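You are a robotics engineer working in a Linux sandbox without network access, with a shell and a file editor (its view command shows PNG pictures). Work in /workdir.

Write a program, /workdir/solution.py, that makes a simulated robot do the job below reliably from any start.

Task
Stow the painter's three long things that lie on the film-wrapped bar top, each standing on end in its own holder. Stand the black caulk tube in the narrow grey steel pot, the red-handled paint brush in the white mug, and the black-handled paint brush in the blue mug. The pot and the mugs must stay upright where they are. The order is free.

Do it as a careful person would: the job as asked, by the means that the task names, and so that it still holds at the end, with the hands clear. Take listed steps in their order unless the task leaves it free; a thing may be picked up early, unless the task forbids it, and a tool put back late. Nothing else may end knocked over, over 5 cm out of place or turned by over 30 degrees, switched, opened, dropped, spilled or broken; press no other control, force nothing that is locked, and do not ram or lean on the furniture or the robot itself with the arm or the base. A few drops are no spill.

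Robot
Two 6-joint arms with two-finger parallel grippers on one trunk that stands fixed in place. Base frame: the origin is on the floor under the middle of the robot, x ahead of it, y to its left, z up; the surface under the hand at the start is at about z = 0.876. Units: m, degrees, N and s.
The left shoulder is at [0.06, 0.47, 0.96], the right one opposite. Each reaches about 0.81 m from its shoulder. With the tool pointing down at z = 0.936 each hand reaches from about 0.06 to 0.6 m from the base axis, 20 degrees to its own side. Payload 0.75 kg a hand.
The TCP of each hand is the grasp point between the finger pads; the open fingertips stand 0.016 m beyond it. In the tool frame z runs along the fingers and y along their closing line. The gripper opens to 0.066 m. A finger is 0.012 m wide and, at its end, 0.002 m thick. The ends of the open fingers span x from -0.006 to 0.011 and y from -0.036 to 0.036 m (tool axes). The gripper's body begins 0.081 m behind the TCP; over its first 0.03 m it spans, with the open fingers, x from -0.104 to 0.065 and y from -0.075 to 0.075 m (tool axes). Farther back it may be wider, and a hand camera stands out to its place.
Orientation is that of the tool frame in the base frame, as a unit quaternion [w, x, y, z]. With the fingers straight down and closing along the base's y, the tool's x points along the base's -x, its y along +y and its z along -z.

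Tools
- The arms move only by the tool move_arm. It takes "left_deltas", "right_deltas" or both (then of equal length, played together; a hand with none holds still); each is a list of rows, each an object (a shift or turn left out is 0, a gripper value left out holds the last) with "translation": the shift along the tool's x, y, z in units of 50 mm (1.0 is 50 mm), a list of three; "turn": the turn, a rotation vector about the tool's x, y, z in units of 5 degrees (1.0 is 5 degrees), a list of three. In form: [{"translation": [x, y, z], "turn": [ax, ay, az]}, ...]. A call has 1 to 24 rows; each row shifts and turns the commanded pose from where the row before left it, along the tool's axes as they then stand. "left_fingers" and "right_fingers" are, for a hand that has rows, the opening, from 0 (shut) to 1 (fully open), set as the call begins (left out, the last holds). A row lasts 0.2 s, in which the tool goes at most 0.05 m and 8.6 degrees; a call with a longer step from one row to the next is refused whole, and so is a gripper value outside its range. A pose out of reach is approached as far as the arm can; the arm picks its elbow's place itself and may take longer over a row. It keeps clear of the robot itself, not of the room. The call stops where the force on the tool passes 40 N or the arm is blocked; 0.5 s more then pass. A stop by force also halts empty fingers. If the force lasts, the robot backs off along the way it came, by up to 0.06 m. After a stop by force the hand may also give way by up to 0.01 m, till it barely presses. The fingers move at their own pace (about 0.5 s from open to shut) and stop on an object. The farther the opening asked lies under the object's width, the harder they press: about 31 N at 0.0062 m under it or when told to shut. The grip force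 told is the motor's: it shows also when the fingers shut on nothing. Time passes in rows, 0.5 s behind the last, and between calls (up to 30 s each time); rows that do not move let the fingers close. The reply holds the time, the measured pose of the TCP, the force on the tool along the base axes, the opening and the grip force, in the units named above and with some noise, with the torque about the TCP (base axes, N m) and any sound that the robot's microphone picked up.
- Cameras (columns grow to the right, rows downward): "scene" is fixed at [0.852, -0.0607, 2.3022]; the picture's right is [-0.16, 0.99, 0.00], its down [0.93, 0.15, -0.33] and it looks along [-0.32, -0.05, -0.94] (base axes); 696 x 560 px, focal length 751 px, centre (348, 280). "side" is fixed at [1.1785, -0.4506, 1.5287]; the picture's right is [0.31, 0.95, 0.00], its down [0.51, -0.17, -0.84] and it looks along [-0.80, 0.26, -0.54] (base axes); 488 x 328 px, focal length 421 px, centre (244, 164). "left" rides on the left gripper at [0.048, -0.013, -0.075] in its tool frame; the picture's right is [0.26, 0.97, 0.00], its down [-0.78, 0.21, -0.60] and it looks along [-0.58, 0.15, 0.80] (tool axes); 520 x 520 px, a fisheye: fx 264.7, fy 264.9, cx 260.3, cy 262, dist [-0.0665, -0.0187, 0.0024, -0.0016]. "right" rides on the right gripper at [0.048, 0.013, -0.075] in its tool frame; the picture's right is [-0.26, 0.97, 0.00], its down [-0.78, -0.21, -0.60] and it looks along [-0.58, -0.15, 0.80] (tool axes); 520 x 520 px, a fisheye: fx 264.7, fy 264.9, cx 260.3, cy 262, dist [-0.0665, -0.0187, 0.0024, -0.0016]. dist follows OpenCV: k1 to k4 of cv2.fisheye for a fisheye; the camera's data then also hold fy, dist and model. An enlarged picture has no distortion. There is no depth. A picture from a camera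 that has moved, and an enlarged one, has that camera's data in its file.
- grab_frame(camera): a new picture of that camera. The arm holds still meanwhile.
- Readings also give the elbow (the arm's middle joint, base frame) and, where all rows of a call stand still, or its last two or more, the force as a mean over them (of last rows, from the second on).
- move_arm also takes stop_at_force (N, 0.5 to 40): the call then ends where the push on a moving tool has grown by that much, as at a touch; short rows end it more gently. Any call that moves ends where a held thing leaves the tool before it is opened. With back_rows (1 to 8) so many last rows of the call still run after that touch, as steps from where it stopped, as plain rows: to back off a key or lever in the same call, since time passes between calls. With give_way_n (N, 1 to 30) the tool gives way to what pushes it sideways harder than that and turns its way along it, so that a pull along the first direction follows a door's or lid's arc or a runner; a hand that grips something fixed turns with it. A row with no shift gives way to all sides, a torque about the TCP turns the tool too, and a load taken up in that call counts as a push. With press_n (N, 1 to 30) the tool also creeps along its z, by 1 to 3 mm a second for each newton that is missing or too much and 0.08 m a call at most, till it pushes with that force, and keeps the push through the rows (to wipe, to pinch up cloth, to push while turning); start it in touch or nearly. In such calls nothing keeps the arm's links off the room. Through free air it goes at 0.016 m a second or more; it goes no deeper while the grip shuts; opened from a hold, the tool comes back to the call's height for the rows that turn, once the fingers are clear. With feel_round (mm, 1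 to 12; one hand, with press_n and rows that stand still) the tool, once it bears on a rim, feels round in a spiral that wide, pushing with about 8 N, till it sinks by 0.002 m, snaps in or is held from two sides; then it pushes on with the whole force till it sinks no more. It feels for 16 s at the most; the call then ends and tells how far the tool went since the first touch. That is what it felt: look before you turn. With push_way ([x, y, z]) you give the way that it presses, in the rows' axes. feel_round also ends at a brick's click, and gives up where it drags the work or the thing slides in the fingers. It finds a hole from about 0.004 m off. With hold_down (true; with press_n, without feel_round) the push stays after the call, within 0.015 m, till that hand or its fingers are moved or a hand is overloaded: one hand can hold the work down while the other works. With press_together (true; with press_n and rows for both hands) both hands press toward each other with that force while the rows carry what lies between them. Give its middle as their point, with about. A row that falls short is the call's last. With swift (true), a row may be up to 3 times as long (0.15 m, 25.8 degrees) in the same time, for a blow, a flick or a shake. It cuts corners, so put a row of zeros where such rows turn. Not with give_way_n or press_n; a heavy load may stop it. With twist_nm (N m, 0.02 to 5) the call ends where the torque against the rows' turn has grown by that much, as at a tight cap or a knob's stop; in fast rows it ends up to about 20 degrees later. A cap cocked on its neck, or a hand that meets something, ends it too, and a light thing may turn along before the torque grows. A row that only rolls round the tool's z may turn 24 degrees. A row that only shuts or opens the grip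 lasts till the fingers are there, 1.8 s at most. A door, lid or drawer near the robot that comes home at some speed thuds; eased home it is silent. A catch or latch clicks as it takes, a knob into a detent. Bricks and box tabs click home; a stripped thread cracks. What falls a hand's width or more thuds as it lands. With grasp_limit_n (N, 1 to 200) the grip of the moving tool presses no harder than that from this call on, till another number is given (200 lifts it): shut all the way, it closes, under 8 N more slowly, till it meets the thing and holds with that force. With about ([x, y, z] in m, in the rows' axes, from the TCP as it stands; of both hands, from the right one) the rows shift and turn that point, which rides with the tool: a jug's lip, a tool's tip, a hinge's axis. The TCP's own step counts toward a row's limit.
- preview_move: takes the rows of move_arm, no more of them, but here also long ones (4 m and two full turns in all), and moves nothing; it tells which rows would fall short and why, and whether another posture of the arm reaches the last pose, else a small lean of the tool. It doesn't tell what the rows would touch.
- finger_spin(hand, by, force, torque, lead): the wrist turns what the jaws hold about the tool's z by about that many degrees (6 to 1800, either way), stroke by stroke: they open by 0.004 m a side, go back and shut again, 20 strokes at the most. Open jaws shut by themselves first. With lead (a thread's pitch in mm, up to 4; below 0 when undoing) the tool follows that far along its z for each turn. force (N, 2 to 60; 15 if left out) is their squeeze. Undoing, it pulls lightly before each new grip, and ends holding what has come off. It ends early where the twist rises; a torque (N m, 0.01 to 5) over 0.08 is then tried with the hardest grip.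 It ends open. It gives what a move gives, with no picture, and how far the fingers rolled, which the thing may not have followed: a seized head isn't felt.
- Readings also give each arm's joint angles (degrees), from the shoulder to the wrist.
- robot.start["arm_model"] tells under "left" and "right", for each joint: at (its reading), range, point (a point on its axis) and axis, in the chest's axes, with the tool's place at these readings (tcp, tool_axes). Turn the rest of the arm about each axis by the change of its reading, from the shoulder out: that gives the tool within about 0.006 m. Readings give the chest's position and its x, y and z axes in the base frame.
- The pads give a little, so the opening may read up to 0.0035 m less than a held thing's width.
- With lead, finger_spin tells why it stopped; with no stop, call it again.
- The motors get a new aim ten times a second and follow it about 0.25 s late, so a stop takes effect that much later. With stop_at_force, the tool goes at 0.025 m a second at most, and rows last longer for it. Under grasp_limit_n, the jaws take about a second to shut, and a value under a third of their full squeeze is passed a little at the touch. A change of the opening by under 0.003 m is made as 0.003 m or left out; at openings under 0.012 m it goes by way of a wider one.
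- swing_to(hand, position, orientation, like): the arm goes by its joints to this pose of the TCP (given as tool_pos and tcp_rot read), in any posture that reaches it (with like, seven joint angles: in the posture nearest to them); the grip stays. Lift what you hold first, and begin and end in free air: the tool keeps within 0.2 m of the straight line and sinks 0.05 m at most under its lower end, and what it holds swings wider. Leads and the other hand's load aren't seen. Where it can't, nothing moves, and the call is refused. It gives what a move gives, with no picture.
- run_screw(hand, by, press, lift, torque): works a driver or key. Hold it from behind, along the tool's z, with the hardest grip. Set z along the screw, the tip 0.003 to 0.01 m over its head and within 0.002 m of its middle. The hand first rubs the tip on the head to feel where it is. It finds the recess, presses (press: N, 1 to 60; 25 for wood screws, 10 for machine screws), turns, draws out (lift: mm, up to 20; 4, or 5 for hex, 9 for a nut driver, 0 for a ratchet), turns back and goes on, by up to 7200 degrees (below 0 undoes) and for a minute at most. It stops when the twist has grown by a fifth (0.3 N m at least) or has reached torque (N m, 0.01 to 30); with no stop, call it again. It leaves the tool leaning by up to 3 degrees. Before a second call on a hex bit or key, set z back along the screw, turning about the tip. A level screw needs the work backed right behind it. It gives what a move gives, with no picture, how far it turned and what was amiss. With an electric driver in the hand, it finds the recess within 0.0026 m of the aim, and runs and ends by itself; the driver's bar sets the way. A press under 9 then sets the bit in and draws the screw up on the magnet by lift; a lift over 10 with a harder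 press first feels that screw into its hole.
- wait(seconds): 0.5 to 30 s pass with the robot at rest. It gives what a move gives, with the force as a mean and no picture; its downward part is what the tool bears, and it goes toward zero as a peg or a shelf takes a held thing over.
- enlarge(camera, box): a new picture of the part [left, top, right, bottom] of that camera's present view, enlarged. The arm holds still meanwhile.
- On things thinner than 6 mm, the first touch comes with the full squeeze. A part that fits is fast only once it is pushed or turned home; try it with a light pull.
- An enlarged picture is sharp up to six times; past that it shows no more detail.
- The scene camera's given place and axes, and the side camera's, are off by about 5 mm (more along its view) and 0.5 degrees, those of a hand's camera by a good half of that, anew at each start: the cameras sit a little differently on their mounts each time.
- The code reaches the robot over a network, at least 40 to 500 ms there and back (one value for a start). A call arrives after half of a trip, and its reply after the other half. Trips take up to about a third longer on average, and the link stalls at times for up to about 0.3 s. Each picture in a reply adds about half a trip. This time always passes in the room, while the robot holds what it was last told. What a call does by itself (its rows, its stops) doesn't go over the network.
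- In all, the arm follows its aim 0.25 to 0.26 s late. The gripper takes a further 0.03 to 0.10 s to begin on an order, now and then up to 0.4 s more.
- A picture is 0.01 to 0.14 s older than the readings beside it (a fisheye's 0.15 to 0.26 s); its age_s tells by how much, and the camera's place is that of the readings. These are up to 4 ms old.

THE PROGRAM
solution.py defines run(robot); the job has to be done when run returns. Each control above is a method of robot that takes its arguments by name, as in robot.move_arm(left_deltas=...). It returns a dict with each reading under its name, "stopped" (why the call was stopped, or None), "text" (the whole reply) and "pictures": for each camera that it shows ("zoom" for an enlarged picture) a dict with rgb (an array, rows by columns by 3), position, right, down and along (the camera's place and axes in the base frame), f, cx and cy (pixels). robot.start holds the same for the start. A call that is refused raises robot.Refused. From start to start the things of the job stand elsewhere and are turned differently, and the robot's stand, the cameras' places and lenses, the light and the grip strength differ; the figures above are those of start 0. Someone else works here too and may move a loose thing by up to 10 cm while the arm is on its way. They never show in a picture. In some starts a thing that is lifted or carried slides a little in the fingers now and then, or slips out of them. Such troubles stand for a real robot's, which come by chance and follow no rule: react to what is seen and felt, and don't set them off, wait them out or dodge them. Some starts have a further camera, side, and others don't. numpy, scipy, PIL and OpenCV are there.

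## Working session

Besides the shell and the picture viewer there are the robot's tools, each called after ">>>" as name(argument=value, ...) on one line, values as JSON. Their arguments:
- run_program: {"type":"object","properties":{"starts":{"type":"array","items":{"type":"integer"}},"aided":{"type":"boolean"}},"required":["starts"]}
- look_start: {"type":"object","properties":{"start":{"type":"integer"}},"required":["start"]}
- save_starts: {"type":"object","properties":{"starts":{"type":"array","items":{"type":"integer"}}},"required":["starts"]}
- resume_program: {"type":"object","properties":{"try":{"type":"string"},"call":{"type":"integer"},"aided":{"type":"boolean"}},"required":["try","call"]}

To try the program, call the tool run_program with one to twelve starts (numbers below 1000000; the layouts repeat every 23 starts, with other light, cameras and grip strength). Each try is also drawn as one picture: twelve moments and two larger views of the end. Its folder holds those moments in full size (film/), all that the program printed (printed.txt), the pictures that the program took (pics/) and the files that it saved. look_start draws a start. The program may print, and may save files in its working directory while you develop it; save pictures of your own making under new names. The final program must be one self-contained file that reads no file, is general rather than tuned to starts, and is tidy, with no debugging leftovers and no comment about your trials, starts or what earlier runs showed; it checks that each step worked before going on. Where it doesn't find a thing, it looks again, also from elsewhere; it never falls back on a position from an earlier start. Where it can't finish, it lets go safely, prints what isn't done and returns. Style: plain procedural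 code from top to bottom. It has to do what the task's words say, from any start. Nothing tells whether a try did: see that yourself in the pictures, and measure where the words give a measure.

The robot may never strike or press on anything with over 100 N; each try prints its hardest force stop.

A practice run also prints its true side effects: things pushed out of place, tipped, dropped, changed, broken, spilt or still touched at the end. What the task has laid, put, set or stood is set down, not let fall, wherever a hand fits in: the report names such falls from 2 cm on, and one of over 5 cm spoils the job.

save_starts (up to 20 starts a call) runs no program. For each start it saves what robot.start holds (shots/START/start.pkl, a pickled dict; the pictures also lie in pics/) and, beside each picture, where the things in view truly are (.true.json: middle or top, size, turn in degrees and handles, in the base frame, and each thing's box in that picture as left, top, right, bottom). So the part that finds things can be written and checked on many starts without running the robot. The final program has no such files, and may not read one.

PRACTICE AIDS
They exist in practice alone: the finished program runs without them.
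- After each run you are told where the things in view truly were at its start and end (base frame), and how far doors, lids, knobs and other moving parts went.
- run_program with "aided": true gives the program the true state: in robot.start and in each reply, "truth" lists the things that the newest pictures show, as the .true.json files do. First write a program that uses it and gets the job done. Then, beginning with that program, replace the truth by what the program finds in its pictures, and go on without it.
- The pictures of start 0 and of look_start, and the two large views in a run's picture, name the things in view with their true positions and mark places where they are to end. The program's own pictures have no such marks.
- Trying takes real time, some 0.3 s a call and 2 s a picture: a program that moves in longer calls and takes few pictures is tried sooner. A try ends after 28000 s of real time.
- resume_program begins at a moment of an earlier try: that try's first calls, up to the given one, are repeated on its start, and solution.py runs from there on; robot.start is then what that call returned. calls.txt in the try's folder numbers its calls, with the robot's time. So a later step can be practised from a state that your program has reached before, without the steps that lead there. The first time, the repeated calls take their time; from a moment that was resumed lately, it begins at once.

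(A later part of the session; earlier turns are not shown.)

```bash
cd /workdir/work; wc -l main.py harness.py; sed -n 1,420p main.py
```

```text
 1068 main.py
   65 harness.py
 1133 total
"""Stand the caulk tube and the two paint brushes on end in their holders.

The scene camera finds things and holders. A thing is gripped across its middle with the hand's
camera on the side of its upper end, so that, once it is upright, that camera looks down along
it into the holder. Gripping and inserting are steered by that camera.

Poses are 4 x 4 matrices. A thing's own frame has its origin at the end it will stand on, z along
its length, y across its width and x through its thickness. Lengths are in metres.
"""
import itertools
from types import SimpleNamespace

import cv2
import numpy as np
from scipy.spatial.transform import Rotation

EX, EY, EZ = np.eye(3)
inv = np.linalg.inv

# ---------------------------------------------------------------- the job

TOP = 0.876
KINDS = ('blue', 'white', 'pot', 'tube', 'red', 'black')
HOME = {'tube': 'pot', 'black': 'blue', 'red': 'white'}
NAME = {'tube': 'caulk tube', 'black': 'black-handled brush', 'red': 'red-handled brush',
        'pot': 'steel pot', 'blue': 'blue mug', 'white': 'white mug'}
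LENGTH = {'tube': 0.280, 'black': 0.222, 'red': 0.222, 'pot': 0.100, 'blue': 0.095, 'white': 0.095, 'broom': 0.45}
RADIUS = {'tube': 0.0235, 'black': 0.019, 'red': 0.019, 'pot': 0.030, 'blue': 0.039, 'white': 0.039, 'broom': 0.014}
BORE = {'pot': 0.0273, 'blue': 0.0355, 'white': 0.0355}
FLOOR = {'pot': 0.004, 'blue': 0.007, 'white': 0.007}
# Height of a lying thing's axis, where along it the fingers go, and how far beyond the TCP it then lies.
LEVEL = {'tube': TOP + 0.027, 'black': TOP + 0.016, 'red': TOP + 0.016}
GRIP_AT = {'tube': 0.130, 'black': 0.149, 'red': 0.149}
GRIP_DEPTH = {'tube': -0.002, 'black': 0.007, 'red': 0.007}
# The point on its axis by which a thing is placed: grip point, rim, or lower end of the broom's grip.
KEY = {**GRIP_AT, **{holder: LENGTH[holder] for holder in BORE}, 'broom': 0.1}
# Each body as cylinders along its z axis: from, to, radius, offset along x.
BRUSH = ((0, 0.125, 0.012, 0), (0.125, 0.222, 0.02, 0))
MUG = ((0, 0.095, 0.039, 0), (0.015, 0.085, 0.024, 0.052))
BODY = {'tube': ((0, 0.215, 0.024, 0), (0.215, 0.28, 0.007, 0)), 'black': BRUSH, 'red': BRUSH,
        'pot': ((0, 0.1, 0.03, 0),), 'blue': MUG, 'white': MUG, 'broom': ((-0.01, 0.5, 0.025, 0),)}
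# The middle of the tube's yellow ring.
RING = 0.183
# A brush handle's corners: place along it, half width, half thickness.
HANDLE = np.array([[0, 0.0065, 0.005], [0.061, 0.0115, 0.0065], [0.109, 0.0083, 0.0065], [0.135, 0.018, 0.007]])

# ---------------------------------------------------------------- the robot

SIDE = {'left': -1, 'right': 1}
UPPER_ARM, FOREARM, WRIST, ELBOW_OFFSET = 0.3059, 0.300, 0.1997, np.radians(11.31)
# Joint ranges used; the wrist stays bent one way, clear of its singular straight posture.
LOW = np.radians([-100, -50, 18, -173, 14, -173])
HIGH = np.radians([100, 69, 165, 173, 125, 173])
# Balls (x, y, z, radius in the tool frame) that cover half of the open hand.
HALF_HAND = np.array([[0.002, 0.036, 0.008, 0.008], [0.004, 0.042, -0.02, 0.014], [0.008, 0.047, -0.052, 0.024],
                      [0, 0.055, -0.093, 0.03], [0, 0.02, -0.093, 0.033], [0.053, 0.013, -0.083, 0.013]])
HAND = np.vstack([HALF_HAND, HALF_HAND * [1, -1, 1, 1],
                  [[-0.078, 0, -0.107, 0.034], [0, 0, -0.14, 0.035], [0, 0, -0.2, 0.042]]])
# Corners of a finger (y from its pad) and of the rail, which hide part of the hand camera's view.
FINGER = np.array([[-0.004, 0, 0.017], [0.008, 0, 0.017], [0.008, 0.004, 0.017], [-0.016, 0, -0.075],
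                   [0.024, 0, -0.055], [0.032, 0.015, -0.05], [0.032, 0.025, -0.055], [-0.016, 0.03, -0.075]])
RAIL = np.array(list(itertools.product((-0.03, 0.01), (-0.08, 0.08), (-0.074, -0.085))))

# Tilts of the grip (degrees), height of the first look at a thing, height of its foot over the rim
# before it goes in, and how far the hand draws back after letting go.
TILTS, LOOK, HOVER, BACK_OFF = (-5, 5, 15, 25), 0.11, 0.04, 0.07
# On the way in: the foot's height over the rim at each look, and how closely it keeps to the middle till then.
STAGES = {'tube': ((0.03, 0.002), (0.012, 0.0012), (-0.015, 0.0012), (-0.05, 0.002)),
          'black': ((0.02, 0.004), (-0.03, 0.004)), 'red': ((0.02, 0.004), (-0.03, 0.004))}
STILL = {'translation': [0, 0, 0]}


class Setback(Exception):
    """A step did not work out."""


# ---------------------------------------------------------------- poses

def unit(v):
    return v / np.maximum(np.linalg.norm(v, axis=-1, keepdims=True), 1e-12)


def frame(axes=np.eye(3), origin=(0, 0, 0)):
    T = np.zeros(np.broadcast_shapes(np.shape(axes)[:-2], np.shape(origin)[:-1]) + (4, 4))
    T[..., :3, :3], T[..., :3, 3], T[..., 3, 3] = axes, origin, 1
    return T


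def shift(vector):
    return frame(origin=vector)


def turn(vector, about=np.zeros(3)):
    R = Rotation.from_rotvec(vector).as_matrix()
    return frame(R, about - R @ about)


def place(T, points):
    return points @ T[:3, :3].T + T[:3, 3]


def spin(axis, angles):
    """Rotation matrices about one axis, for an array of angles."""
    K, angles = np.cross(np.eye(3), axis), np.asarray(angles)[..., None, None]
    return np.eye(3) + np.sin(angles) * K + (1 - np.cos(angles)) * (K @ K)


def difference(a, b):
    """The shift and the rotation vector from pose a to pose b, in the axes of a."""
    step = inv(a) @ b
    return step[:3, 3], Rotation.from_matrix(step[:3, :3]).as_rotvec()


def turn_between(a, b):
    """The rotation vector that takes direction a to direction b."""
    axis = np.cross(a, b)
    return unit(axis) * np.arctan2(np.linalg.norm(axis), a @ b)


def key_point(kind, pose):
    return place(pose, KEY[kind] * EZ)


def posed(kind, point, axis, face=EZ):
    """The pose with the key point at point, z along axis and x toward face."""
    y = unit(np.cross(axis, face))
    return frame(np.stack([np.cross(y, axis), y, axis], -1), point - KEY[kind] * axis)


def heading(angle):
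    return np.array([np.cos(angle), np.sin(angle), 0])


# ---------------------------------------------------------------- seeing

# The colour step expected across an edge, as weights on (brightness, redness, blueness).
DARK, PALE, GREY, RED = (-1.6, -1.0, 1.8), (1.0, -1.0, 2.6), (0, -2.0, 4.5), (0, 2.2, 0)
BRIGHTER, DARKER, YELLOWER, LESS_YELLOW = (2.2, 0, 0), (-2.2, 0, 0), (0.6, 0, -1.2), (-0.6, 0, 1.2)
DULL, YELLOW = (-1.0, -1.5, 3.0), (1.5, 0, -1.2)
# Lowest and highest (brightness, redness, blueness) of a colour, and the stretches of each thing that have it.
COLOUR = {'dark': ((0, -1, -0.25), (0.85, 0.2, 0.3)), 'pale': ((0.75, -1, -0.19), (2, 0.15, 0.2)),
          'red': ((0, 0.3, -2), (2, 2, 0)), 'yellow': ((0.5, -1, -2), (2, 0.35, -0.36)),
          'brown': ((0.5, 0, -0.6), (1.7, 0.35, -0.2)), 'blue': ((0, -2, 0.17), (2, 0.1, 3)),
          'grey': ((0, -1, -0.19), (1.3, 0.15, 0.2)), 'lit': ((0.6, -1, -2), (2, 0.35, -0.05))}
STRETCHES = {'tube': ((0.02, 0.17, 'dark'), (0.181, 0.185, 'yellow'), (0.203, 0.213, 'pale')),
             'black': ((0.02, 0.12, 'grey'), (0.14, 0.16, 'pale'), (0.175, 0.215, 'brown')),
             'red': ((0.02, 0.12, 'red'), (0.14, 0.16, 'pale'), (0.175, 0.215, 'brown')),
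             'broom': ((0.01, 0.09, 'grey'), (0.11, 0.25, 'lit'))}
# The likeness from which on a thing counts as found.
SURE = 0.52
# How far from a rough or a close guess edges are sought, round by round.
COARSE, FINE = (0.012, 0.008, 0.005, 0.003, 0.002), (0.003, 0.002, 0.001)


def project(view, points):
    d = points - view['position']
    x, y, z = d @ view['right'], d @ view['down'], d @ view['along']
    if 'dist' in view:
        r = np.maximum(np.hypot(x, y), 1e-9)
        angle = np.minimum(np.arctan2(r, z), 1.4)
        scale = angle * np.polyval(np.append(view['dist'][::-1], 1), angle ** 2) / r
    else:
        scale = 1 / np.maximum(z, 0.005)
    return np.stack([view['cx'] - 0.5 + view['f'] * x * scale,
                     view['cy'] - 0.5 + view.get('fy', view['f']) * y * scale], -1)


def sample(image, pixels):
    pixels = pixels.astype(np.float32)
    return cv2.remap(image, pixels[..., 0], pixels[..., 1], cv2.INTER_LINEAR)


def prepare(picture):
    """Add colour features (brightness relative to the wood) and a map of the usable pixels."""
    rgb = cv2.GaussianBlur(picture['rgb'].astype(np.float32), (0, 0), 0.7)
    light = rgb.mean(-1)
    red = (rgb[..., 0] - rgb[..., 1]) / (light + 15)
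    blue = (rgb[..., 2] - (rgb[..., 0] + rgb[..., 1]) / 2) / (light + 15)
    wood = (blue < -0.15) & (blue > -0.5)
    level = np.median(light[wood]) if wood.mean() > 0.02 else 120
    clear = np.ones(light.shape, np.float32)
    if 'dist' in picture:
        v, u = np.indices(light.shape)
        clear[np.hypot(u - picture['cx'], v - picture['cy']) > 0.48 * len(light)] = 0
    features = np.dstack([np.minimum(light / level, 1.8), red, blue]).astype(np.float32)
    return dict(picture, features=features, clear=clear)


def hiding(view, corners, margin=2):
    """The view without the part that a convex body with these corners covers."""
    clear, middle, t = view['clear'].copy(), corners.mean(0), np.linspace(0, 1, 7)[:, None]
    pairs = np.array(list(itertools.combinations(corners, 2)))
    a, b = pairs[:, :1], pairs[:, 1:]
    fans = np.concatenate([middle + t * (a - middle), a + t * (b - a), b + t * (middle - b)], 1)
    covered = np.zeros(clear.shape, np.uint8)
    for fan in np.rint(np.clip(project(view, fans), -9000, 9000)).astype(np.int32):
        cv2.fillPoly(covered, [fan], 1)
    clear[cv2.dilate(covered, np.ones((2 * margin + 1,) * 2, np.uint8)) > 0] = 0
    return dict(view, clear=clear)


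def hiding_thing(view, kind, pose):
    """The view without the part that this thing covers."""
    if kind in ('red', 'black'):
        parts = [(0, 0.125, 0.007, 0.012), (0.125, LENGTH[kind], 0.008, 0.019)]
    else:
        parts = [(0, 0.215 if kind == 'tube' else LENGTH[kind], RADIUS[kind], RADIUS[kind])]
    ring = np.array([heading(a) for a in np.radians(np.arange(0, 360, 22.5))])
    for z0, z1, half_x, half_y in parts:
        corners = np.vstack([ring * [half_x, half_y, 0] + z * EZ for z in (z0, z1)])
        view = hiding(view, place(pose, corners))
    return view


def straight(a, b, outward, step, count):
    t = (np.arange(count)[:, None] + 0.5) / count
    return [(np.array(a) * (1 - t) + np.array(b) * t, unit(np.subtract(b, a)), outward, step)]


def flanks(eye, z0, z1, r0, r1, step, count):
    """The two outlines of a cone about the z axis."""
    half = np.arccos(min((r0 + r1) / 2 / max(np.hypot(*eye[:2]), 1e-6), 1))
    sides = [heading(np.arctan2(eye[1], eye[0]) + a) for a in (-half, half)]
    return [straight(r0 * n + z0 * EZ, r1 * n + z1 * EZ, n, step, count)[0] for n in sides]


def arc(eye, z, r, near, outward, step, count):
    """The near or far part of a circle about the z axis; outward is (radial, axial)."""
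    half = np.arccos(min(r / max(np.hypot(*eye[:2]), 1e-6), 1))
    spread = np.linspace(-0.85, 0.85, count)
    angles = np.arctan2(eye[1], eye[0]) + (spread * half if near else np.pi + spread * (np.pi - half))
    n = np.array([heading(a) for a in angles])
    return [(r * n + z * EZ, np.cross(EZ, n), outward[0] * n + outward[1] * EZ, step)]


def outline(kind, eye):
    """A thing's edges seen from eye, in its own frame: points, tangents, outward ways, colour steps."""
    r, length = RADIUS[kind], LENGTH[kind]
    if kind in BORE:
        wall = PALE if kind == 'white' else GREY
        parts = arc(eye, length, r, False, (1, 1), wall, 16) + arc(eye, 0.002, r, True, (1, -1), wall, 8)
        parts += flanks(eye, 0.01, length, r, r, wall, 6) + arc(eye, length, BORE[kind], True, (-1, 0), BRIGHTER, 16)
        if kind == 'pot':
            parts += arc(eye, length, BORE[kind], False, (-1, 0), BRIGHTER, 12)
    elif kind == 'tube':
        parts = flanks(eye, 0.012, 0.176, r, r, DARK, 14) + flanks(eye, 0.225, 0.277, 0.0068, 0.0032, PALE, 3)
        parts += arc(eye, 0.001, r, eye[2] > 0, (1, -1), PALE, 9)
        for z, step in ((0.0098, BRIGHTER), (0.1797, LESS_YELLOW), (0.1862, YELLOWER), (0.2008, DARKER)):
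            parts += arc(eye, z, r, True, (0, 1), step, 7)
    elif kind == 'broom':
        parts = flanks(eye, 0.005, 0.095, r, r, DULL, 10) + flanks(eye, 0.11, 0.25, 0.0115, 0.0115, YELLOW, 8)
        parts += arc(eye, 0, r, eye[2] > 0, (1, -1), DULL, 5) + arc(eye, 0.1, r, True, (0, 1), DARKER, 5)
    else:
        handle, face, parts = RED if kind == 'red' else DULL, np.sign(eye[0]), []
        for side in (-1, 1):
            x = -face if side * eye[1] > 0.015 else face
            corners = [(x * (thick - 0.001), side * wide, z) for z, wide, thick in HANDLE]
            for a, b, count in zip(corners, corners[1:], (6, 5, 3)):
                parts += straight(a, b, side * EY, handle, count)
            parts += straight((x * 0.007, side * 0.0187, 0.138), (x * 0.007, side * 0.0187, 0.164), side * EY, PALE, 5)
        x = -face if eye[2] < 0 else face
        parts += straight((x * 0.004, -0.005, 0), (x * 0.004, 0.005, 0), -EZ, handle, 3)
        parts += straight((face * 0.008, -0.016, 0.166), (face * 0.008, 0.016, 0.166), EZ, GREY, 5)
        parts += straight((face * 0.0075, -0.015, 0.135), (face * 0.0075, 0.015, 0.135), EZ,
                          RED if kind == 'red' else DARKER, 5)
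    return [np.vstack([np.broadcast_to(part[i], part[0].shape) for part in parts]) for i in range(4)]


def drawn(view, kind, pose, mapping):
    """The outline through a mapping to a plane: own points, mapped points, their normals, colour steps."""
    points, tangents, outward, steps = outline(kind, place(inv(pose), view['position']))
    at, ahead, aside = (mapping(place(pose, points + 1e-4 * d)) for d in (0, tangents, outward))
    normals = unit((ahead - at)[:, ::-1] * [1, -1])
    return points, at, normals * np.sign(((aside - at) * normals).sum(-1, keepdims=True)), steps


def trace(view, kind, pose, span):
    """For each usable outline point, the best edge in the picture within span across it."""
    points, at, normals, steps = drawn(view, kind, pose, lambda X: project(view, X))
    scale = view['f'] / np.linalg.norm(place(pose, points) - view['position'], axis=-1)
    pitch = np.maximum(span * scale, 2.0) / 10
    t = np.arange(-10, 11)
    line = at[:, None] + (pitch[:, None] * t)[..., None] * normals[:, None]
    gap = (np.maximum(1.5, 2 * pitch)[:, None] * normals)[:, None]
    contrast = ((sample(view['features'], line - gap) - sample(view['features'], line + gap)) * steps[:, None]).sum(-1)
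    usable = sample(view['clear'], line - gap) * sample(view['clear'], line + gap) > 0.99
    contrast = np.maximum(contrast, 0) * usable
    best = (np.tanh(contrast) * np.exp(-0.5 * (t / 9) ** 2)).argmax(1)
    peak = contrast * (np.abs(t - t[best, None]) <= np.maximum(3, 2 / pitch)[:, None])
    mass = np.maximum(peak - 0.6 * peak.max(1, keepdims=True), 0) + 1e-9
    offset = (mass * t).sum(1) / mass.sum(1) * pitch
    return {'points': points, 'found': at + offset[:, None] * normals, 'normals': normals, 'scale': scale,
            'offset': offset, 'usable': usable[:, 10], 'strength': np.minimum(peak.max(1), 1) * usable[:, 10]}


def colour_share(view, points, colour):
    """The share of the visible points that have this colour, or None if none is visible."""
    pixels = np.vstack([project(view, points), [-9, -9]])[None]
    values = sample(view['features'], pixels)[sample(view['clear'], pixels) > 0.99]
    low, high = COLOUR[colour]
    return ((values > low) & (values < high)).all(-1).mean() if len(values) else None


def likeness(view, kind, pose):
    """From 0 to 1: how well the picture's edges and colours agree with this thing at this pose."""
    edge = trace(view, kind, pose, 0.002)
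    hits = edge['strength'] * np.exp(-0.5 * (edge['offset'] / np.hypot(1.2, 0.0008 * edge['scale'])) ** 2)
    score = hits.sum() / max(edge['usable'].sum(), 0.4 * len(hits))
    if kind in BORE:
        shell = np.array([r * heading(a) + z * EZ for r, z in ((0.039, 0.03), (0.039, 0.07), (0.055, 0.08))
                          for a in np.radians(np.arange(0, 360, 6))])
        bluish = (colour_share(view, place(pose, shell), 'blue') or 0) > 0.015
        return score * (1 if bluish == (kind == 'blue') or kind == 'pot' else 0.6)
    eye = place(inv(pose), view['position'])
    face = np.sign(eye[0]) * 0.007 * EX if kind in ('red', 'black') else RADIUS[kind] * unit(eye * [1, 1, 0])
    for z0, z1, colour in STRETCHES[kind]:
        points = np.array([face + z * EZ + aside * np.cross(EZ, unit(face))
                           for z in np.linspace(z0, z1, 8) for aside in (-0.004, 0, 0.004)])
        # At a grazing angle a glossy surface shows the room instead of its own colour.
        share = colour_share(view, place(pose, points[unit(eye - points) @ unit(face) > 0.35]), colour)
        score *= 0.85 if share is None else 0.5 + 0.5 * min(share / 0.7, 1)
    return score


def fit(views, kind, guess, freedom, spans):
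    """Pull a pose onto the pictures' edges. freedom: how far it may shift and turn along its own axes."""
    def moved(x):
        x = x * freedom
        return guess @ shift(x[:3]) @ turn(x[3:], KEY[kind] * EZ)

    def misfit(x):
        pose = moved(x)
        at = np.vstack([project(view, place(pose, edge['points'])) for view, edge in zip(views, edges)])
        return ((at - found) * normals).sum(-1) / np.hypot(1.0, span * scale / 4)

    x = np.zeros(6)
    for span in spans:
        edges = [trace(view, kind, moved(x), span) for view in views]
        found, normals, scale, strength = (np.concatenate([edge[key] for edge in edges])
                                           for key in ('found', 'normals', 'scale', 'strength'))
        for _ in range(3):
            r = misfit(x)
            J = np.stack([(misfit(x + 1e-3 * e) - r) / 1e-3 for e in np.eye(6)], -1)
            weight = strength ** 2 / (1 + r * r)
            x = x - np.linalg.solve(J.T * weight @ J + np.eye(6), J.T @ (weight * r) + x)
    return np.mean([likeness(view, kind, moved(x)) for view in views]), moved(x)


def slide(view, kind, centre, half, poses, count, cell=0.004):
    """Slide the poses over a level window about centre. Returns the best places as (score, pose)."""
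    n, pad, eye = np.ceil(np.array(half) / cell).astype(int), int(0.2 / cell), view['position']
    gx, gy = np.meshgrid(*[np.arange(-k - pad, k + pad + 1) * cell for k in n], indexing='ij')
    pixels = project(view, centre + np.stack([gx, gy, 0 * gx], -1))
    blur = 0.35 * cell * view['f'] / np.linalg.norm(centre - eye)
    plan = sample(cv2.GaussianBlur(view['features'], (0, 0), blur), pixels)
    plan[sample(view['clear'], pixels) < 0.99] = np.nan

    def onto_plan(X):
        return (eye + (X - eye) * (centre[2] - eye[2]) / np.minimum(X[:, 2:] - eye[2], -0.01) - centre)[:, :2] / cell

    def window(at):
        i, j = np.clip(np.rint(at).astype(int) + pad, 0, 2 * pad)
        return plan[i:i + 2 * n[0] + 1, j:j + 2 * n[1] + 1]

    scores = []
    for pose in poses:
        _, at, normals, steps = drawn(view, kind, pose, onto_plan)
        contrast = np.array([(window(a - 0.9 * d) - window(a + 0.9 * d)) @ step
                             for a, d, step in zip(at, normals, steps.astype(np.float32))])
        seen = np.maximum(np.isfinite(contrast).sum(0), 0.6 * len(at))
        scores.append(np.nansum(np.clip(contrast, -0.5, 1), 0) / seen)
    scores, found = np.array(scores), []
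    for _ in range(count):
        k, i, j = np.unravel_index(scores.argmax(), scores.shape)
        found.append((scores[k, i, j], shift([(i - n[0]) * cell, (j - n[1]) * cell, 0]) @ poses[k]))
        scores[:, max(i - 3, 0):i + 4, max(j - 3, 0):j + 4] = -1
    return found


def best_fit(views, kind, guesses, freedom, spans=COARSE):
    return max((fit(views, kind, guess, np.array(freedom), spans) for guess in guesses), key=lambda result: result[0])


def find_lying(view, kind, centre, half, angles, leeway):
    """A lying thing within a window. leeway: how well its height is known."""
    poses = [posed(kind, centre, heading(a)) for a in angles]
    guesses = [pose for _, pose in slide(view, kind, centre, half, poses, 8)]
    return best_fit([view], kind, guesses, (leeway, 0.02, 0.02, 0.1, 0.08, 8 * leeway))


def find_holder(view, kind, centres, half, leeway):
    """An upright holder whose rim lies within a window about one of the centres."""
    found = [hit for centre in centres
             for hit in slide(view, kind, centre, (half, half), [posed(kind, centre, EZ, EX)], 2, 0.003)]
    guesses = [pose for _, pose in sorted(found, key=lambda hit: -hit[0])[:5]]
    return best_fit([view], kind, guesses, (0.02, 0.02, leeway, 5 * leeway, 5 * leeway, 0))


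def with_handle(view, kind, pose):
    """A mug's pose, spun so that x points at its handle. A handle not seen is taken to be behind the mug."""
    view = hiding_thing(view, kind, pose)
    bow = np.array([[0.052 + 0.015 * np.cos(a), 0, 0.05 + 0.027 * np.sin(a)] for a in np.linspace(-2, 2, 15)])
    spun = [pose @ turn(a * EZ) for a in np.radians(np.arange(0, 360, 6))]
    shares = np.array([colour_share(view, place(p, bow), 'blue' if kind == 'blue' else 'pale') or 0 for p in spun])
    shares = sum(np.roll(shares, k) for k in (-1, 0, 1)) / 3
    behind = [p[:3, 0] @ unit(p[:3, 3] - view['position']) for p in spun]
    return spun[np.argmax(shares if shares.max() > 0.35 else behind)]


def find_broom(view):
    """The broom whose handle leans in over the far edge of the bar."""
    guesses = []
    for y in (-0.4, 0, 0.4):
        centre = np.array([0.68, y, TOP + 0.1])
        poses = [posed('broom', centre, unit(heading(a) - 1.15 * EZ)) for a in np.radians(np.arange(-90, 91, 5))]
        guesses += [pose for _, pose in slide(view, 'broom', centre, (0.2, 0.2), poses, 2)]
    return best_fit([view], 'broom', guesses, (0.015, 0.015, 0.015, 0.1, 0.1, 0))


# ---------------------------------------------------------------- the arms
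```

```bash
cd /workdir/work; sed -n 420,800p main.py
```

```text
# ---------------------------------------------------------------- the arms

def shoulder(hand):
    return np.array([0.06, -0.47 * SIDE[hand], 0.96])


def forward(hand, q):
    """The tool's poses and the elbow's places for an array of joint angles."""
    base = spin(EZ, SIDE[hand] * q[..., 0])
    elbow = shoulder(hand) + UPPER_ARM * (base @ spin(EY, q[..., 1] + ELBOW_OFFSET))[..., 2]
    fore = base @ spin(EY, q[..., 1] + q[..., 2])
    R = fore @ spin(EZ, SIDE[hand] * q[..., 3]) @ spin(EY, q[..., 4]) @ spin(EZ, SIDE[hand] * q[..., 5])
    return frame(R, elbow + FOREARM * fore[..., 2] + WRIST * R[..., 2]), elbow


def inverse(hand, T):
    """The joint angles for an array of tool poses. A pose out of reach gives a straight elbow."""
    w = T[..., :3, 3] - WRIST * T[..., :3, 2] - shoulder(hand)
    d = np.clip(np.linalg.norm(w, axis=-1), 0.05, UPPER_ARM + FOREARM - 1e-6)
    swing, pitch = np.arctan2(w[..., 1], w[..., 0]), np.arctan2(np.hypot(w[..., 0], w[..., 1]), w[..., 2])
    upper = pitch - np.arccos((UPPER_ARM ** 2 + d * d - FOREARM ** 2) / (2 * UPPER_ARM * d)) - ELBOW_OFFSET
    fore = pitch + np.arccos((FOREARM ** 2 + d * d - UPPER_ARM ** 2) / (2 * FOREARM * d))
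    M = np.swapaxes(spin(EZ, swing) @ spin(EY, fore), -1, -2) @ T[..., :3, :3]
    return np.stack([SIDE[hand] * swing, upper, fore - upper, SIDE[hand] * np.arctan2(M[..., 1, 2], M[..., 0, 2]),
                     np.arccos(np.clip(M[..., 2, 2], -1, 1)), SIDE[hand] * np.arctan2(M[..., 2, 1], -M[..., 2, 0])], -1)


def slack(q):
    """How far each joint is from its limits. The wrist bends less with the gripper's motor on the inside."""
    room = np.minimum(q - LOW, HIGH - q)
    room[..., 4] = np.minimum(room[..., 4], HIGH[4] - 0.45 * np.maximum(-np.cos(q[..., 5]), 0) - q[..., 4])
    return room


def tool_pose(job, hand):
    w, x, y, z = job.now[hand + '_tcp_rot']
    return frame(Rotation.from_quat([x, y, z, w]).as_matrix(), job.now[hand + '_tool_pos'])


def joint_angles(job, hand):
    return np.radians(np.delete(job.now[hand + '_joint angles'], 2))


def links(job, hand):
    """The arm as it stands, as cylinders: start, end, radius."""
    tool, elbow = forward(hand, joint_angles(job, hand))
    wrist, tip, motor, camera = place(tool, np.array([[0, 0, -WRIST], [0, 0, 0.02], [-0.115, 0, -0.1], [0.07, 0, -0.1]]))
    return [(shoulder(hand), elbow, 0.05), (elbow, wrist, 0.045), (wrist, tip, 0.045), (motor, camera, 0.04),
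            (*place(tool, np.array([[0, -0.08, -0.085], [0, 0.08, -0.085]])), 0.035)]


# ---------------------------------------------------------------- planning

def obstacles(job, hand, but=()):
    """What the hand has to keep clear of, as cylinders: start, end, radius."""
    found = [(place(pose, x * EX + z0 * EZ), place(pose, x * EX + z1 * EZ), radius)
             for kind, pose in job.poses.items() if kind not in but for z0, z1, radius, x in BODY[kind]]
    for other in SIDE:
        found.append((shoulder(other) - 0.15 * EZ, shoulder(other) + 0.03 * EZ, 0.075))
        if other != hand:
            found += [(a, b, radius + 0.02) for a, b, radius in links(job, other)]
    return found


def load_balls(kind, grip):
    """Balls in the tool frame that cover a held thing."""
    return np.array([[*place(inv(grip), z * EZ), radius] for z0, z1, radius, _ in BODY[kind]
                     for z in np.linspace(z0 + radius / 2, z1 - radius / 2, int((z1 - z0) / 0.03) + 1)])


def carried(tools, balls):
    return balls[:, :3] @ np.swapaxes(tools[..., :3, :3], -1, -2) + tools[..., None, :3, 3]


def clearance(centres, radii, cylinders):
    """The least gap between the balls and the cylinders."""
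    least = np.full(centres.shape[:-1], 1.0)
    for a, b, radius in cylinders:
        d, length = centres - a, np.linalg.norm(b - a)
        along = d @ (b - a) / length
        out = np.sqrt(np.maximum(np.einsum('...i,...i', d, d) - along ** 2, 0)) - radius
        beyond = np.abs(along - length / 2) - length / 2
        gap = np.hypot(np.maximum(out, 0), np.maximum(beyond, 0)) + np.minimum(np.maximum(out, beyond), 0)
        least = np.minimum(least, gap)
    return (least - radii).min(-1)


def straying(job, centres, radii):
    """How far the balls reach into unknown room: past the outermost things on the bar, or behind the arms."""
    ys = [key_point(kind, pose)[1] for kind, pose in job.poses.items()] or [0]
    past = np.maximum(min(ys) - 0.04 - centres[..., 1], centres[..., 1] - max(ys) - 0.07) + radii
    return np.maximum(np.minimum(past, centres[..., 0] + radii - 0.45), radii - centres[..., 0]).clip(0).max(-1)


def hazard(job, hand, q, cylinders, load=None):
    """For an array of postures: a cost for strain and closeness, the least gap and the least joint slack."""
    tools, elbow = forward(hand, q)
    balls = HAND if load is None else np.vstack([HAND, load])
    wrist = tools[..., :3, 3] - WRIST * tools[..., :3, 2]
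    centres = np.concatenate([carried(tools, balls), np.stack([elbow, (elbow + wrist) / 2], -2)], -2)
    radii = np.append(balls[:, 3], (0.045, 0.04))
    gap = clearance(centres[..., :-2, :], radii[:-2], cylinders)
    gap = np.minimum(gap, clearance(centres[..., -1:, :], radii[-1:], cylinders))
    gap = np.minimum(gap, (centres[..., 2] - radii).min(-1) - TOP + 0.02 * (load is None))
    room = slack(q)
    strain = np.exp(-np.maximum(room / np.radians([5, 4, 6, 6, 7, 6]), -3)).sum(-1)
    strain += 0.4 * np.exp((np.radians(45) - q[..., 2]) / np.radians(14))
    cost = strain + 3 * np.exp(-np.maximum(gap, -0.04) / 0.013) + (straying(job, centres, radii) / 0.02) ** 2
    return cost, gap, room.min(-1)


def sequence_cost(job, hand, tools, cylinders):
    """The cost of sequences of tool poses (second last array axes) that straight moves will join."""
    q = inverse(hand, tools)
    cost, gap, room = hazard(job, hand, q, cylinders)
    jump = np.abs(np.diff(q, axis=-2)).max((-1, -2))
    return np.where((room.min(-1) > 0) & (gap.min(-1) > 0) & (jump < 1), cost.mean(-1) + jump ** 2, np.inf)


def grip_for(kind, tilt):
    """The tool's pose in the thing's frame, with the fingers tilted toward its foot."""
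    return frame(np.stack([EZ, EY, -EX], -1), GRIP_AT[kind] * EZ) @ turn(-tilt * EY) @ shift(-GRIP_DEPTH[kind] * EZ)


def raised(hand, tool, height):
    """The tool's pose that much higher, leaning away from the shoulder where the reach calls for it."""
    tool = shift(height * EZ) @ tool
    axis = unit(np.cross(tool[:3, 3] - shoulder(hand), EZ))
    leaning = np.array([turn(axis * lean, tool[:3, 3]) @ tool for lean in np.radians(np.arange(0, 36, 3))])
    return leaning[np.argmax(np.minimum(inverse(hand, leaning)[:, 2], np.radians(36)))]


def pick_cost(job, hand, kind, pose, grip):
    tools = np.array([raised(hand, pose @ grip, height) for height in (LOOK, LOOK / 2, 0)])
    leaned = np.linalg.norm(difference(tools[-1], pose @ grip)[1])
    return sequence_cost(job, hand, tools, obstacles(job, hand, [kind])) + 8 * leaned


def seat_for(kind, azimuth, lean):
    """The thing's pose in its holder's frame: the hand comes from azimuth, and the thing leans toward it."""
    face = heading(azimuth)
    axis = np.cos(lean) * EZ + np.sin(lean) * face
    return posed(kind, FLOOR[HOME[kind]] * EZ + 0.03 * lean * face + KEY[kind] * axis, axis, face)


def peek(hand, kind):
    """The tool's step aside that lets its camera see the holder past a thick thing."""
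    return shift(np.array([0, 0.055 * SIDE[hand], -0.025]) * (kind == 'tube'))


def best_seat(job, hand, kind, grip):
    """The cheapest way to stand a thing, gripped like this, in its holder: cost and seat."""
    holder = HOME[kind]
    leans = [0] if kind == 'tube' else np.radians([10, -10])
    seats = np.array([seat_for(kind, a, lean) for a in np.radians(np.arange(0, 360, 4)) for lean in leans])
    seated = shift(job.poses[holder][:3, 3]) @ seats @ grip
    over = shift((LENGTH[holder] + HOVER) * EZ) @ seated
    tools = np.stack([over @ peek(hand, kind), over, shift(0.06 * EZ) @ seated, seated, seated @ shift(-BACK_OFF * EZ)], 1)
    cost = sequence_cost(job, hand, tools, obstacles(job, hand, [kind, holder]))
    cost += 0.3 * (seated[:, 2, 2] > -0.05)
    return cost.min(), seats[cost.argmin()]


def best_grip(job, kind, pose):
    """The cheapest way to take a thing lying at pose to its holder, or else to take it at all: cost, hand and grip."""
    options = []
    for hand, tilt in itertools.product(SIDE, TILTS):
        grip = grip_for(kind, np.radians(tilt))
        cost = pick_cost(job, hand, kind, pose, grip) + ((tilt - 15) / 20) ** 2
        if np.isfinite(cost):
            cost += min(best_seat(job, hand, kind, grip)[0], 50)
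        options.append((cost, hand, grip))
    return min(options, key=lambda option: option[0])


def free_spots(job, hand, kind):
    """Lying poses for a thing that are clear of the others and within the part of the bar known to be there."""
    known = cv2.convexHull(np.array(job.ground, np.float32))
    cylinders, balls = obstacles(job, hand, [kind]), load_balls(kind, np.eye(4))
    spots = np.array([posed(kind, np.array([x, y, LEVEL[kind]]), heading(a)) for x in np.arange(0.33, 0.7, 0.04)
                      for y in np.arange(-0.48, 0.5, 0.04) for a in np.radians(np.arange(0, 360, 30))])
    spots = spots[clearance(carried(spots, balls), balls[:, 3], cylinders) > 0.015]
    return [spot for spot in spots if all(cv2.pointPolygonTest(known, end[:2].tolist(), True) > 0.01
                                          for end in place(spot, np.outer([0, 0.21], EZ)))]


def route(job, hand, goal, load=None, but=()):
    """Tool poses along a smooth curve of the joints that keeps clear of everything."""
    start, end = joint_angles(job, hand), inverse(hand, goal)
    cylinders, rng = obstacles(job, hand, but), np.random.default_rng(0)
    _, gaps, rooms = hazard(job, hand, np.array([start, end]), cylinders, load)
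    least_gap, least_room = min(0.02, gaps.min() - 0.002), min(0, rooms[0])

    def curves(bends, count):
        t = (1 - np.cos(np.linspace(0, np.pi, count)[:, None])) / 2
        return start + t * (end - start) + sum(4 * t ** (k + 1) * (1 - t) ** (3 - k) * bends[:, None, k] for k in range(3))

    def costs(bends):
        q = curves(bends, 30)
        tips = forward(hand, q)[0][..., :3, 3]
        cost, gap, _ = hazard(job, hand, q, cylinders, load)
        cost = cost.mean(-1) + 0.3 * cost[:, 6:-6].max(-1) + 300 * (least_gap - gap.min(-1)).clip(0)
        cost += 1.2 * (np.diff(q, axis=1) ** 2).sum((1, 2)) + 2 * np.linalg.norm(np.diff(tips, axis=1), axis=-1).sum(-1)
        if load is not None:
            cost += (((tips[:, [0, -1], 0].min() - 0.02 - tips[..., 0]).clip(0) / 0.05) ** 2).mean(-1)
        return cost

    for width in (0.5, 1, 1.5):
        elite, spread = np.zeros((1, 3, 6)), width * np.tile([0.6, 0.6, 0.8, 1.0, 0.8, 1.0], (3, 1))
        for _ in range(10):
            bends = np.vstack([elite, elite.mean(0) + spread * rng.standard_normal((160, 3, 6))])
            elite = bends[np.argsort(costs(bends))[:16]]
            spread = 0.4 * spread + 0.6 * elite.std(0)
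        q = curves(elite[:1], 300)[0]
        _, gap, room = hazard(job, hand, q, cylinders, load)
        if gap.min() > least_gap - 0.003 and room.min() > least_room - 0.03:
            return forward(hand, q)[0]
    raise Setback('no clear way for the %s arm' % hand)


# ---------------------------------------------------------------- moving

def follow(job, hand, poses, pace):
    """Move along poses that begin where the tool stands. Tells whether it went the whole way."""
    steps = [difference(a, b) for a, b in zip(poses, poses[1:])]
    effort = np.cumsum([0] + [max(np.linalg.norm(d) / 0.025, np.linalg.norm(w) / 0.1) for d, w in steps]) / pace
    marks = np.searchsorted(effort, np.linspace(0, effort[-1], int(effort[-1]) + 2))
    steps = [difference(poses[a], poses[b]) for a, b in zip(marks, marks[1:])]
    rows = [{'translation': (d / 0.05).tolist(), 'turn': (np.degrees(w) / 5).tolist()} for d, w in steps] + [STILL]
    for first in range(0, len(rows), 24):
        job.now = job.robot.move_arm(**{hand + '_deltas': rows[first:first + 24]})
        if job.held and job.now[hand + '_width'] < 0.006:
            kind, job.held = job.held, None
            job.missing.add(kind)
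            raise Setback('the %s slipped out of the fingers' % NAME[kind])
        # With the elbow nearly straight, the joints' friction alone can read as a force that stops the arm.
        if job.now['stopped'] and joint_angles(job, hand)[2] > np.radians(70):
            raise Setback('the %s arm was stopped: %s' % (hand, job.now['stopped']))
        if job.now['stopped']:
            return False
    return True


def move(job, hand, goal, pace):
    """Move straight to goal."""
    start = tool_pose(job, hand)
    d, w = difference(start, goal)
    return follow(job, hand, [start @ shift(t * d) @ turn(t * w) for t in np.linspace(0, 1, 80)], pace)


def settle(job, hand, goal, tolerance, pace=0.5):
    """Move straight to goal, and go on adding what the soft, sticking joints fall short by. Returns the rest."""
    added = np.zeros(3)
    for count in range(8):
        tool = tool_pose(job, hand)
        miss = (goal - tool)[:3, 3]
        added += miss * (count > 0)
        close = np.linalg.norm(miss * [1, 1, 0.5]) < tolerance
        if close and np.linalg.norm(difference(tool, goal)[1]) < 8 * tolerance or np.linalg.norm(added) > 0.045:
            break
        move(job, hand, goal, pace)
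    return np.linalg.norm(miss)


def travel(job, hand, goal, load=None, but=()):
    for pace in (1, 0.6, 0.4, 0.3):
        if follow(job, hand, route(job, hand, goal, load, but), pace):
            break
    if np.linalg.norm(difference(tool_pose(job, hand), goal)[0]) > 0.06 or settle(job, hand, goal, 0.006) > 0.025:
        raise Setback('the %s hand did not get where it should' % hand)


def creep(job, hand, goal, tolerance, tip=np.zeros(3), way=-1):
    """Go down (or up) to goal in short steps, keeping the tip, a point in the tool frame, plumb with its goal.

    Returns how far short it ends. It gives up where the hand trails by more than the joints account for.
    """
    trail = 0
    for _ in range(50):
        tool = tool_pose(job, hand)
        miss = place(goal, tip) - place(tool, tip)
        aside, short = np.linalg.norm(miss[:2]), way * miss[2]
        if aside < tolerance and short < 0.002 + trail / 5 or trail > 0.038:
            break
        step = np.clip(short + 0.002, 0, 4 * tolerance) * (aside < 1.5 * tolerance)
        move(job, hand, shift(way * (step - short) * EZ) @ goal, 0.3)
        trail = max(trail + step - way * (tool_pose(job, hand) - tool)[2, 3], 0)
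    return short


def set_fingers(job, hand, opening):
    job.now = job.robot.move_arm(**{hand + '_deltas': [STILL] * 4, hand + '_fingers': opening})


def let_go(job, hand):
    """Open the fingers and draw them straight back."""
    job.held = None
    set_fingers(job, hand, 1)
    settle(job, hand, tool_pose(job, hand) @ shift(-BACK_OFF * EZ), 0.008, pace=0.4)


def park(job, hand):
    """Bring an empty hand back over the robot's own platform, out of the cameras' way."""
    if tool_pose(job, hand)[2, 3] < TOP + 0.07:
        let_go(job, hand)
    elif job.now[hand + '_width'] < 0.06:
        set_fingers(job, hand, 1)
    goal = frame(spin(EZ, SIDE[hand]) @ np.diag([-1, 1, -1]), (0.14, -0.2 * SIDE[hand], 1.1))
    if np.linalg.norm(difference(tool_pose(job, hand), goal)[0]) > 0.03:
        travel(job, hand, goal)


# ---------------------------------------------------------------- looking

def grab(job, camera):
    return prepare(job.robot.grab_frame(camera=camera)['pictures'][camera])


def without_gripper(job, hand, view):
    finger = FINGER + job.now[hand + '_width'] / 2 * EY
    for corners in (finger, finger * [1, -1, 1], RAIL):
        view = hiding(view, place(tool_pose(job, hand), corners), 3)
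    return view


def hand_view(job, hand):
    """A picture from the hand's camera, less what the gripper itself covers."""
    return without_gripper(job, hand, grab(job, hand))


def close_view(job, hand, view, point, radius):
    """An enlarged part of the hand camera's view: what lies within radius of point."""
    half = radius * view['f'] / np.linalg.norm(point - view['position'])
    middle = np.clip(project(view, point), half, len(view['rgb']) - half)
    box = np.concatenate([middle - half, middle + half]).astype(int).tolist()
    return without_gripper(job, hand, prepare(job.robot.enlarge(camera=hand, box=box)['pictures']['zoom']))


def fixed_view(job, camera):
    """A picture from a fixed camera, less what the arms cover."""
    view = grab(job, camera)
    if camera == 'scene':
        view['position'] = view['position'] + job.offset
    cube = np.array(list(itertools.product((-0.8, 0.8), repeat=3)))
    for a, b, radius in links(job, 'left') + links(job, 'right'):
        view = hiding(view, np.vstack([a + radius * cube, b + radius * cube]))
    return view


def search_near(view, kind, pose, half, leeway):
    """Look for a thing within half of where it was."""
    if kind in BORE:
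        return find_holder(view, kind, [key_point(kind, pose)], half, leeway)
    angles = np.arctan2(pose[1, 2], pose[0, 2]) + np.radians(np.arange(-12, 13, 4))
    return find_lying(view, kind, key_point(kind, pose), (half, half), angles, leeway)


def search_bar(view, kind):
    """Look for a thing anywhere on the bar."""
    if kind in BORE:
        centres = [np.array([x, y, TOP + 0.003 + LENGTH[kind]])
                   for x in np.arange(0.3, 0.8, 0.14) for y in np.arange(-0.63, 0.64, 0.14)]
        return find_holder(view, kind, centres, 0.07, 0.003)
    return find_lying(view, kind, np.array([0.52, 0, LEVEL[kind]]), (0.28, 0.68), np.radians(np.arange(0, 360, 4)), 0.003)


def survey(job, view, kinds=KINDS):
    """Bring the places of these things up to date, and note which are missing. Tells whether one has moved."""
    def note(kind, pose):
        job.poses[kind] = with_handle(view, kind, pose) if kind in ('blue', 'white') else pose
        job.missing.discard(kind)
        job.ground += [point[:2] for point in place(pose, np.outer([0, 0.21 * (kind in HOME)], EZ))]
        return hiding_thing(view, kind, pose)

    before = dict(job.poses)
    kinds = [kind for kind in KINDS if kind in kinds and kind != job.held
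             and not any(kind in (thing, HOME[thing]) for thing in job.stowed)]
    for kind in set(KINDS) - set(kinds) - job.missing:
        view = hiding_thing(view, kind, job.poses[kind])
    for kind in kinds:
        if kind not in job.missing and trace(view, kind, before[kind], 0.002)['usable'].mean() > 0.65:
```

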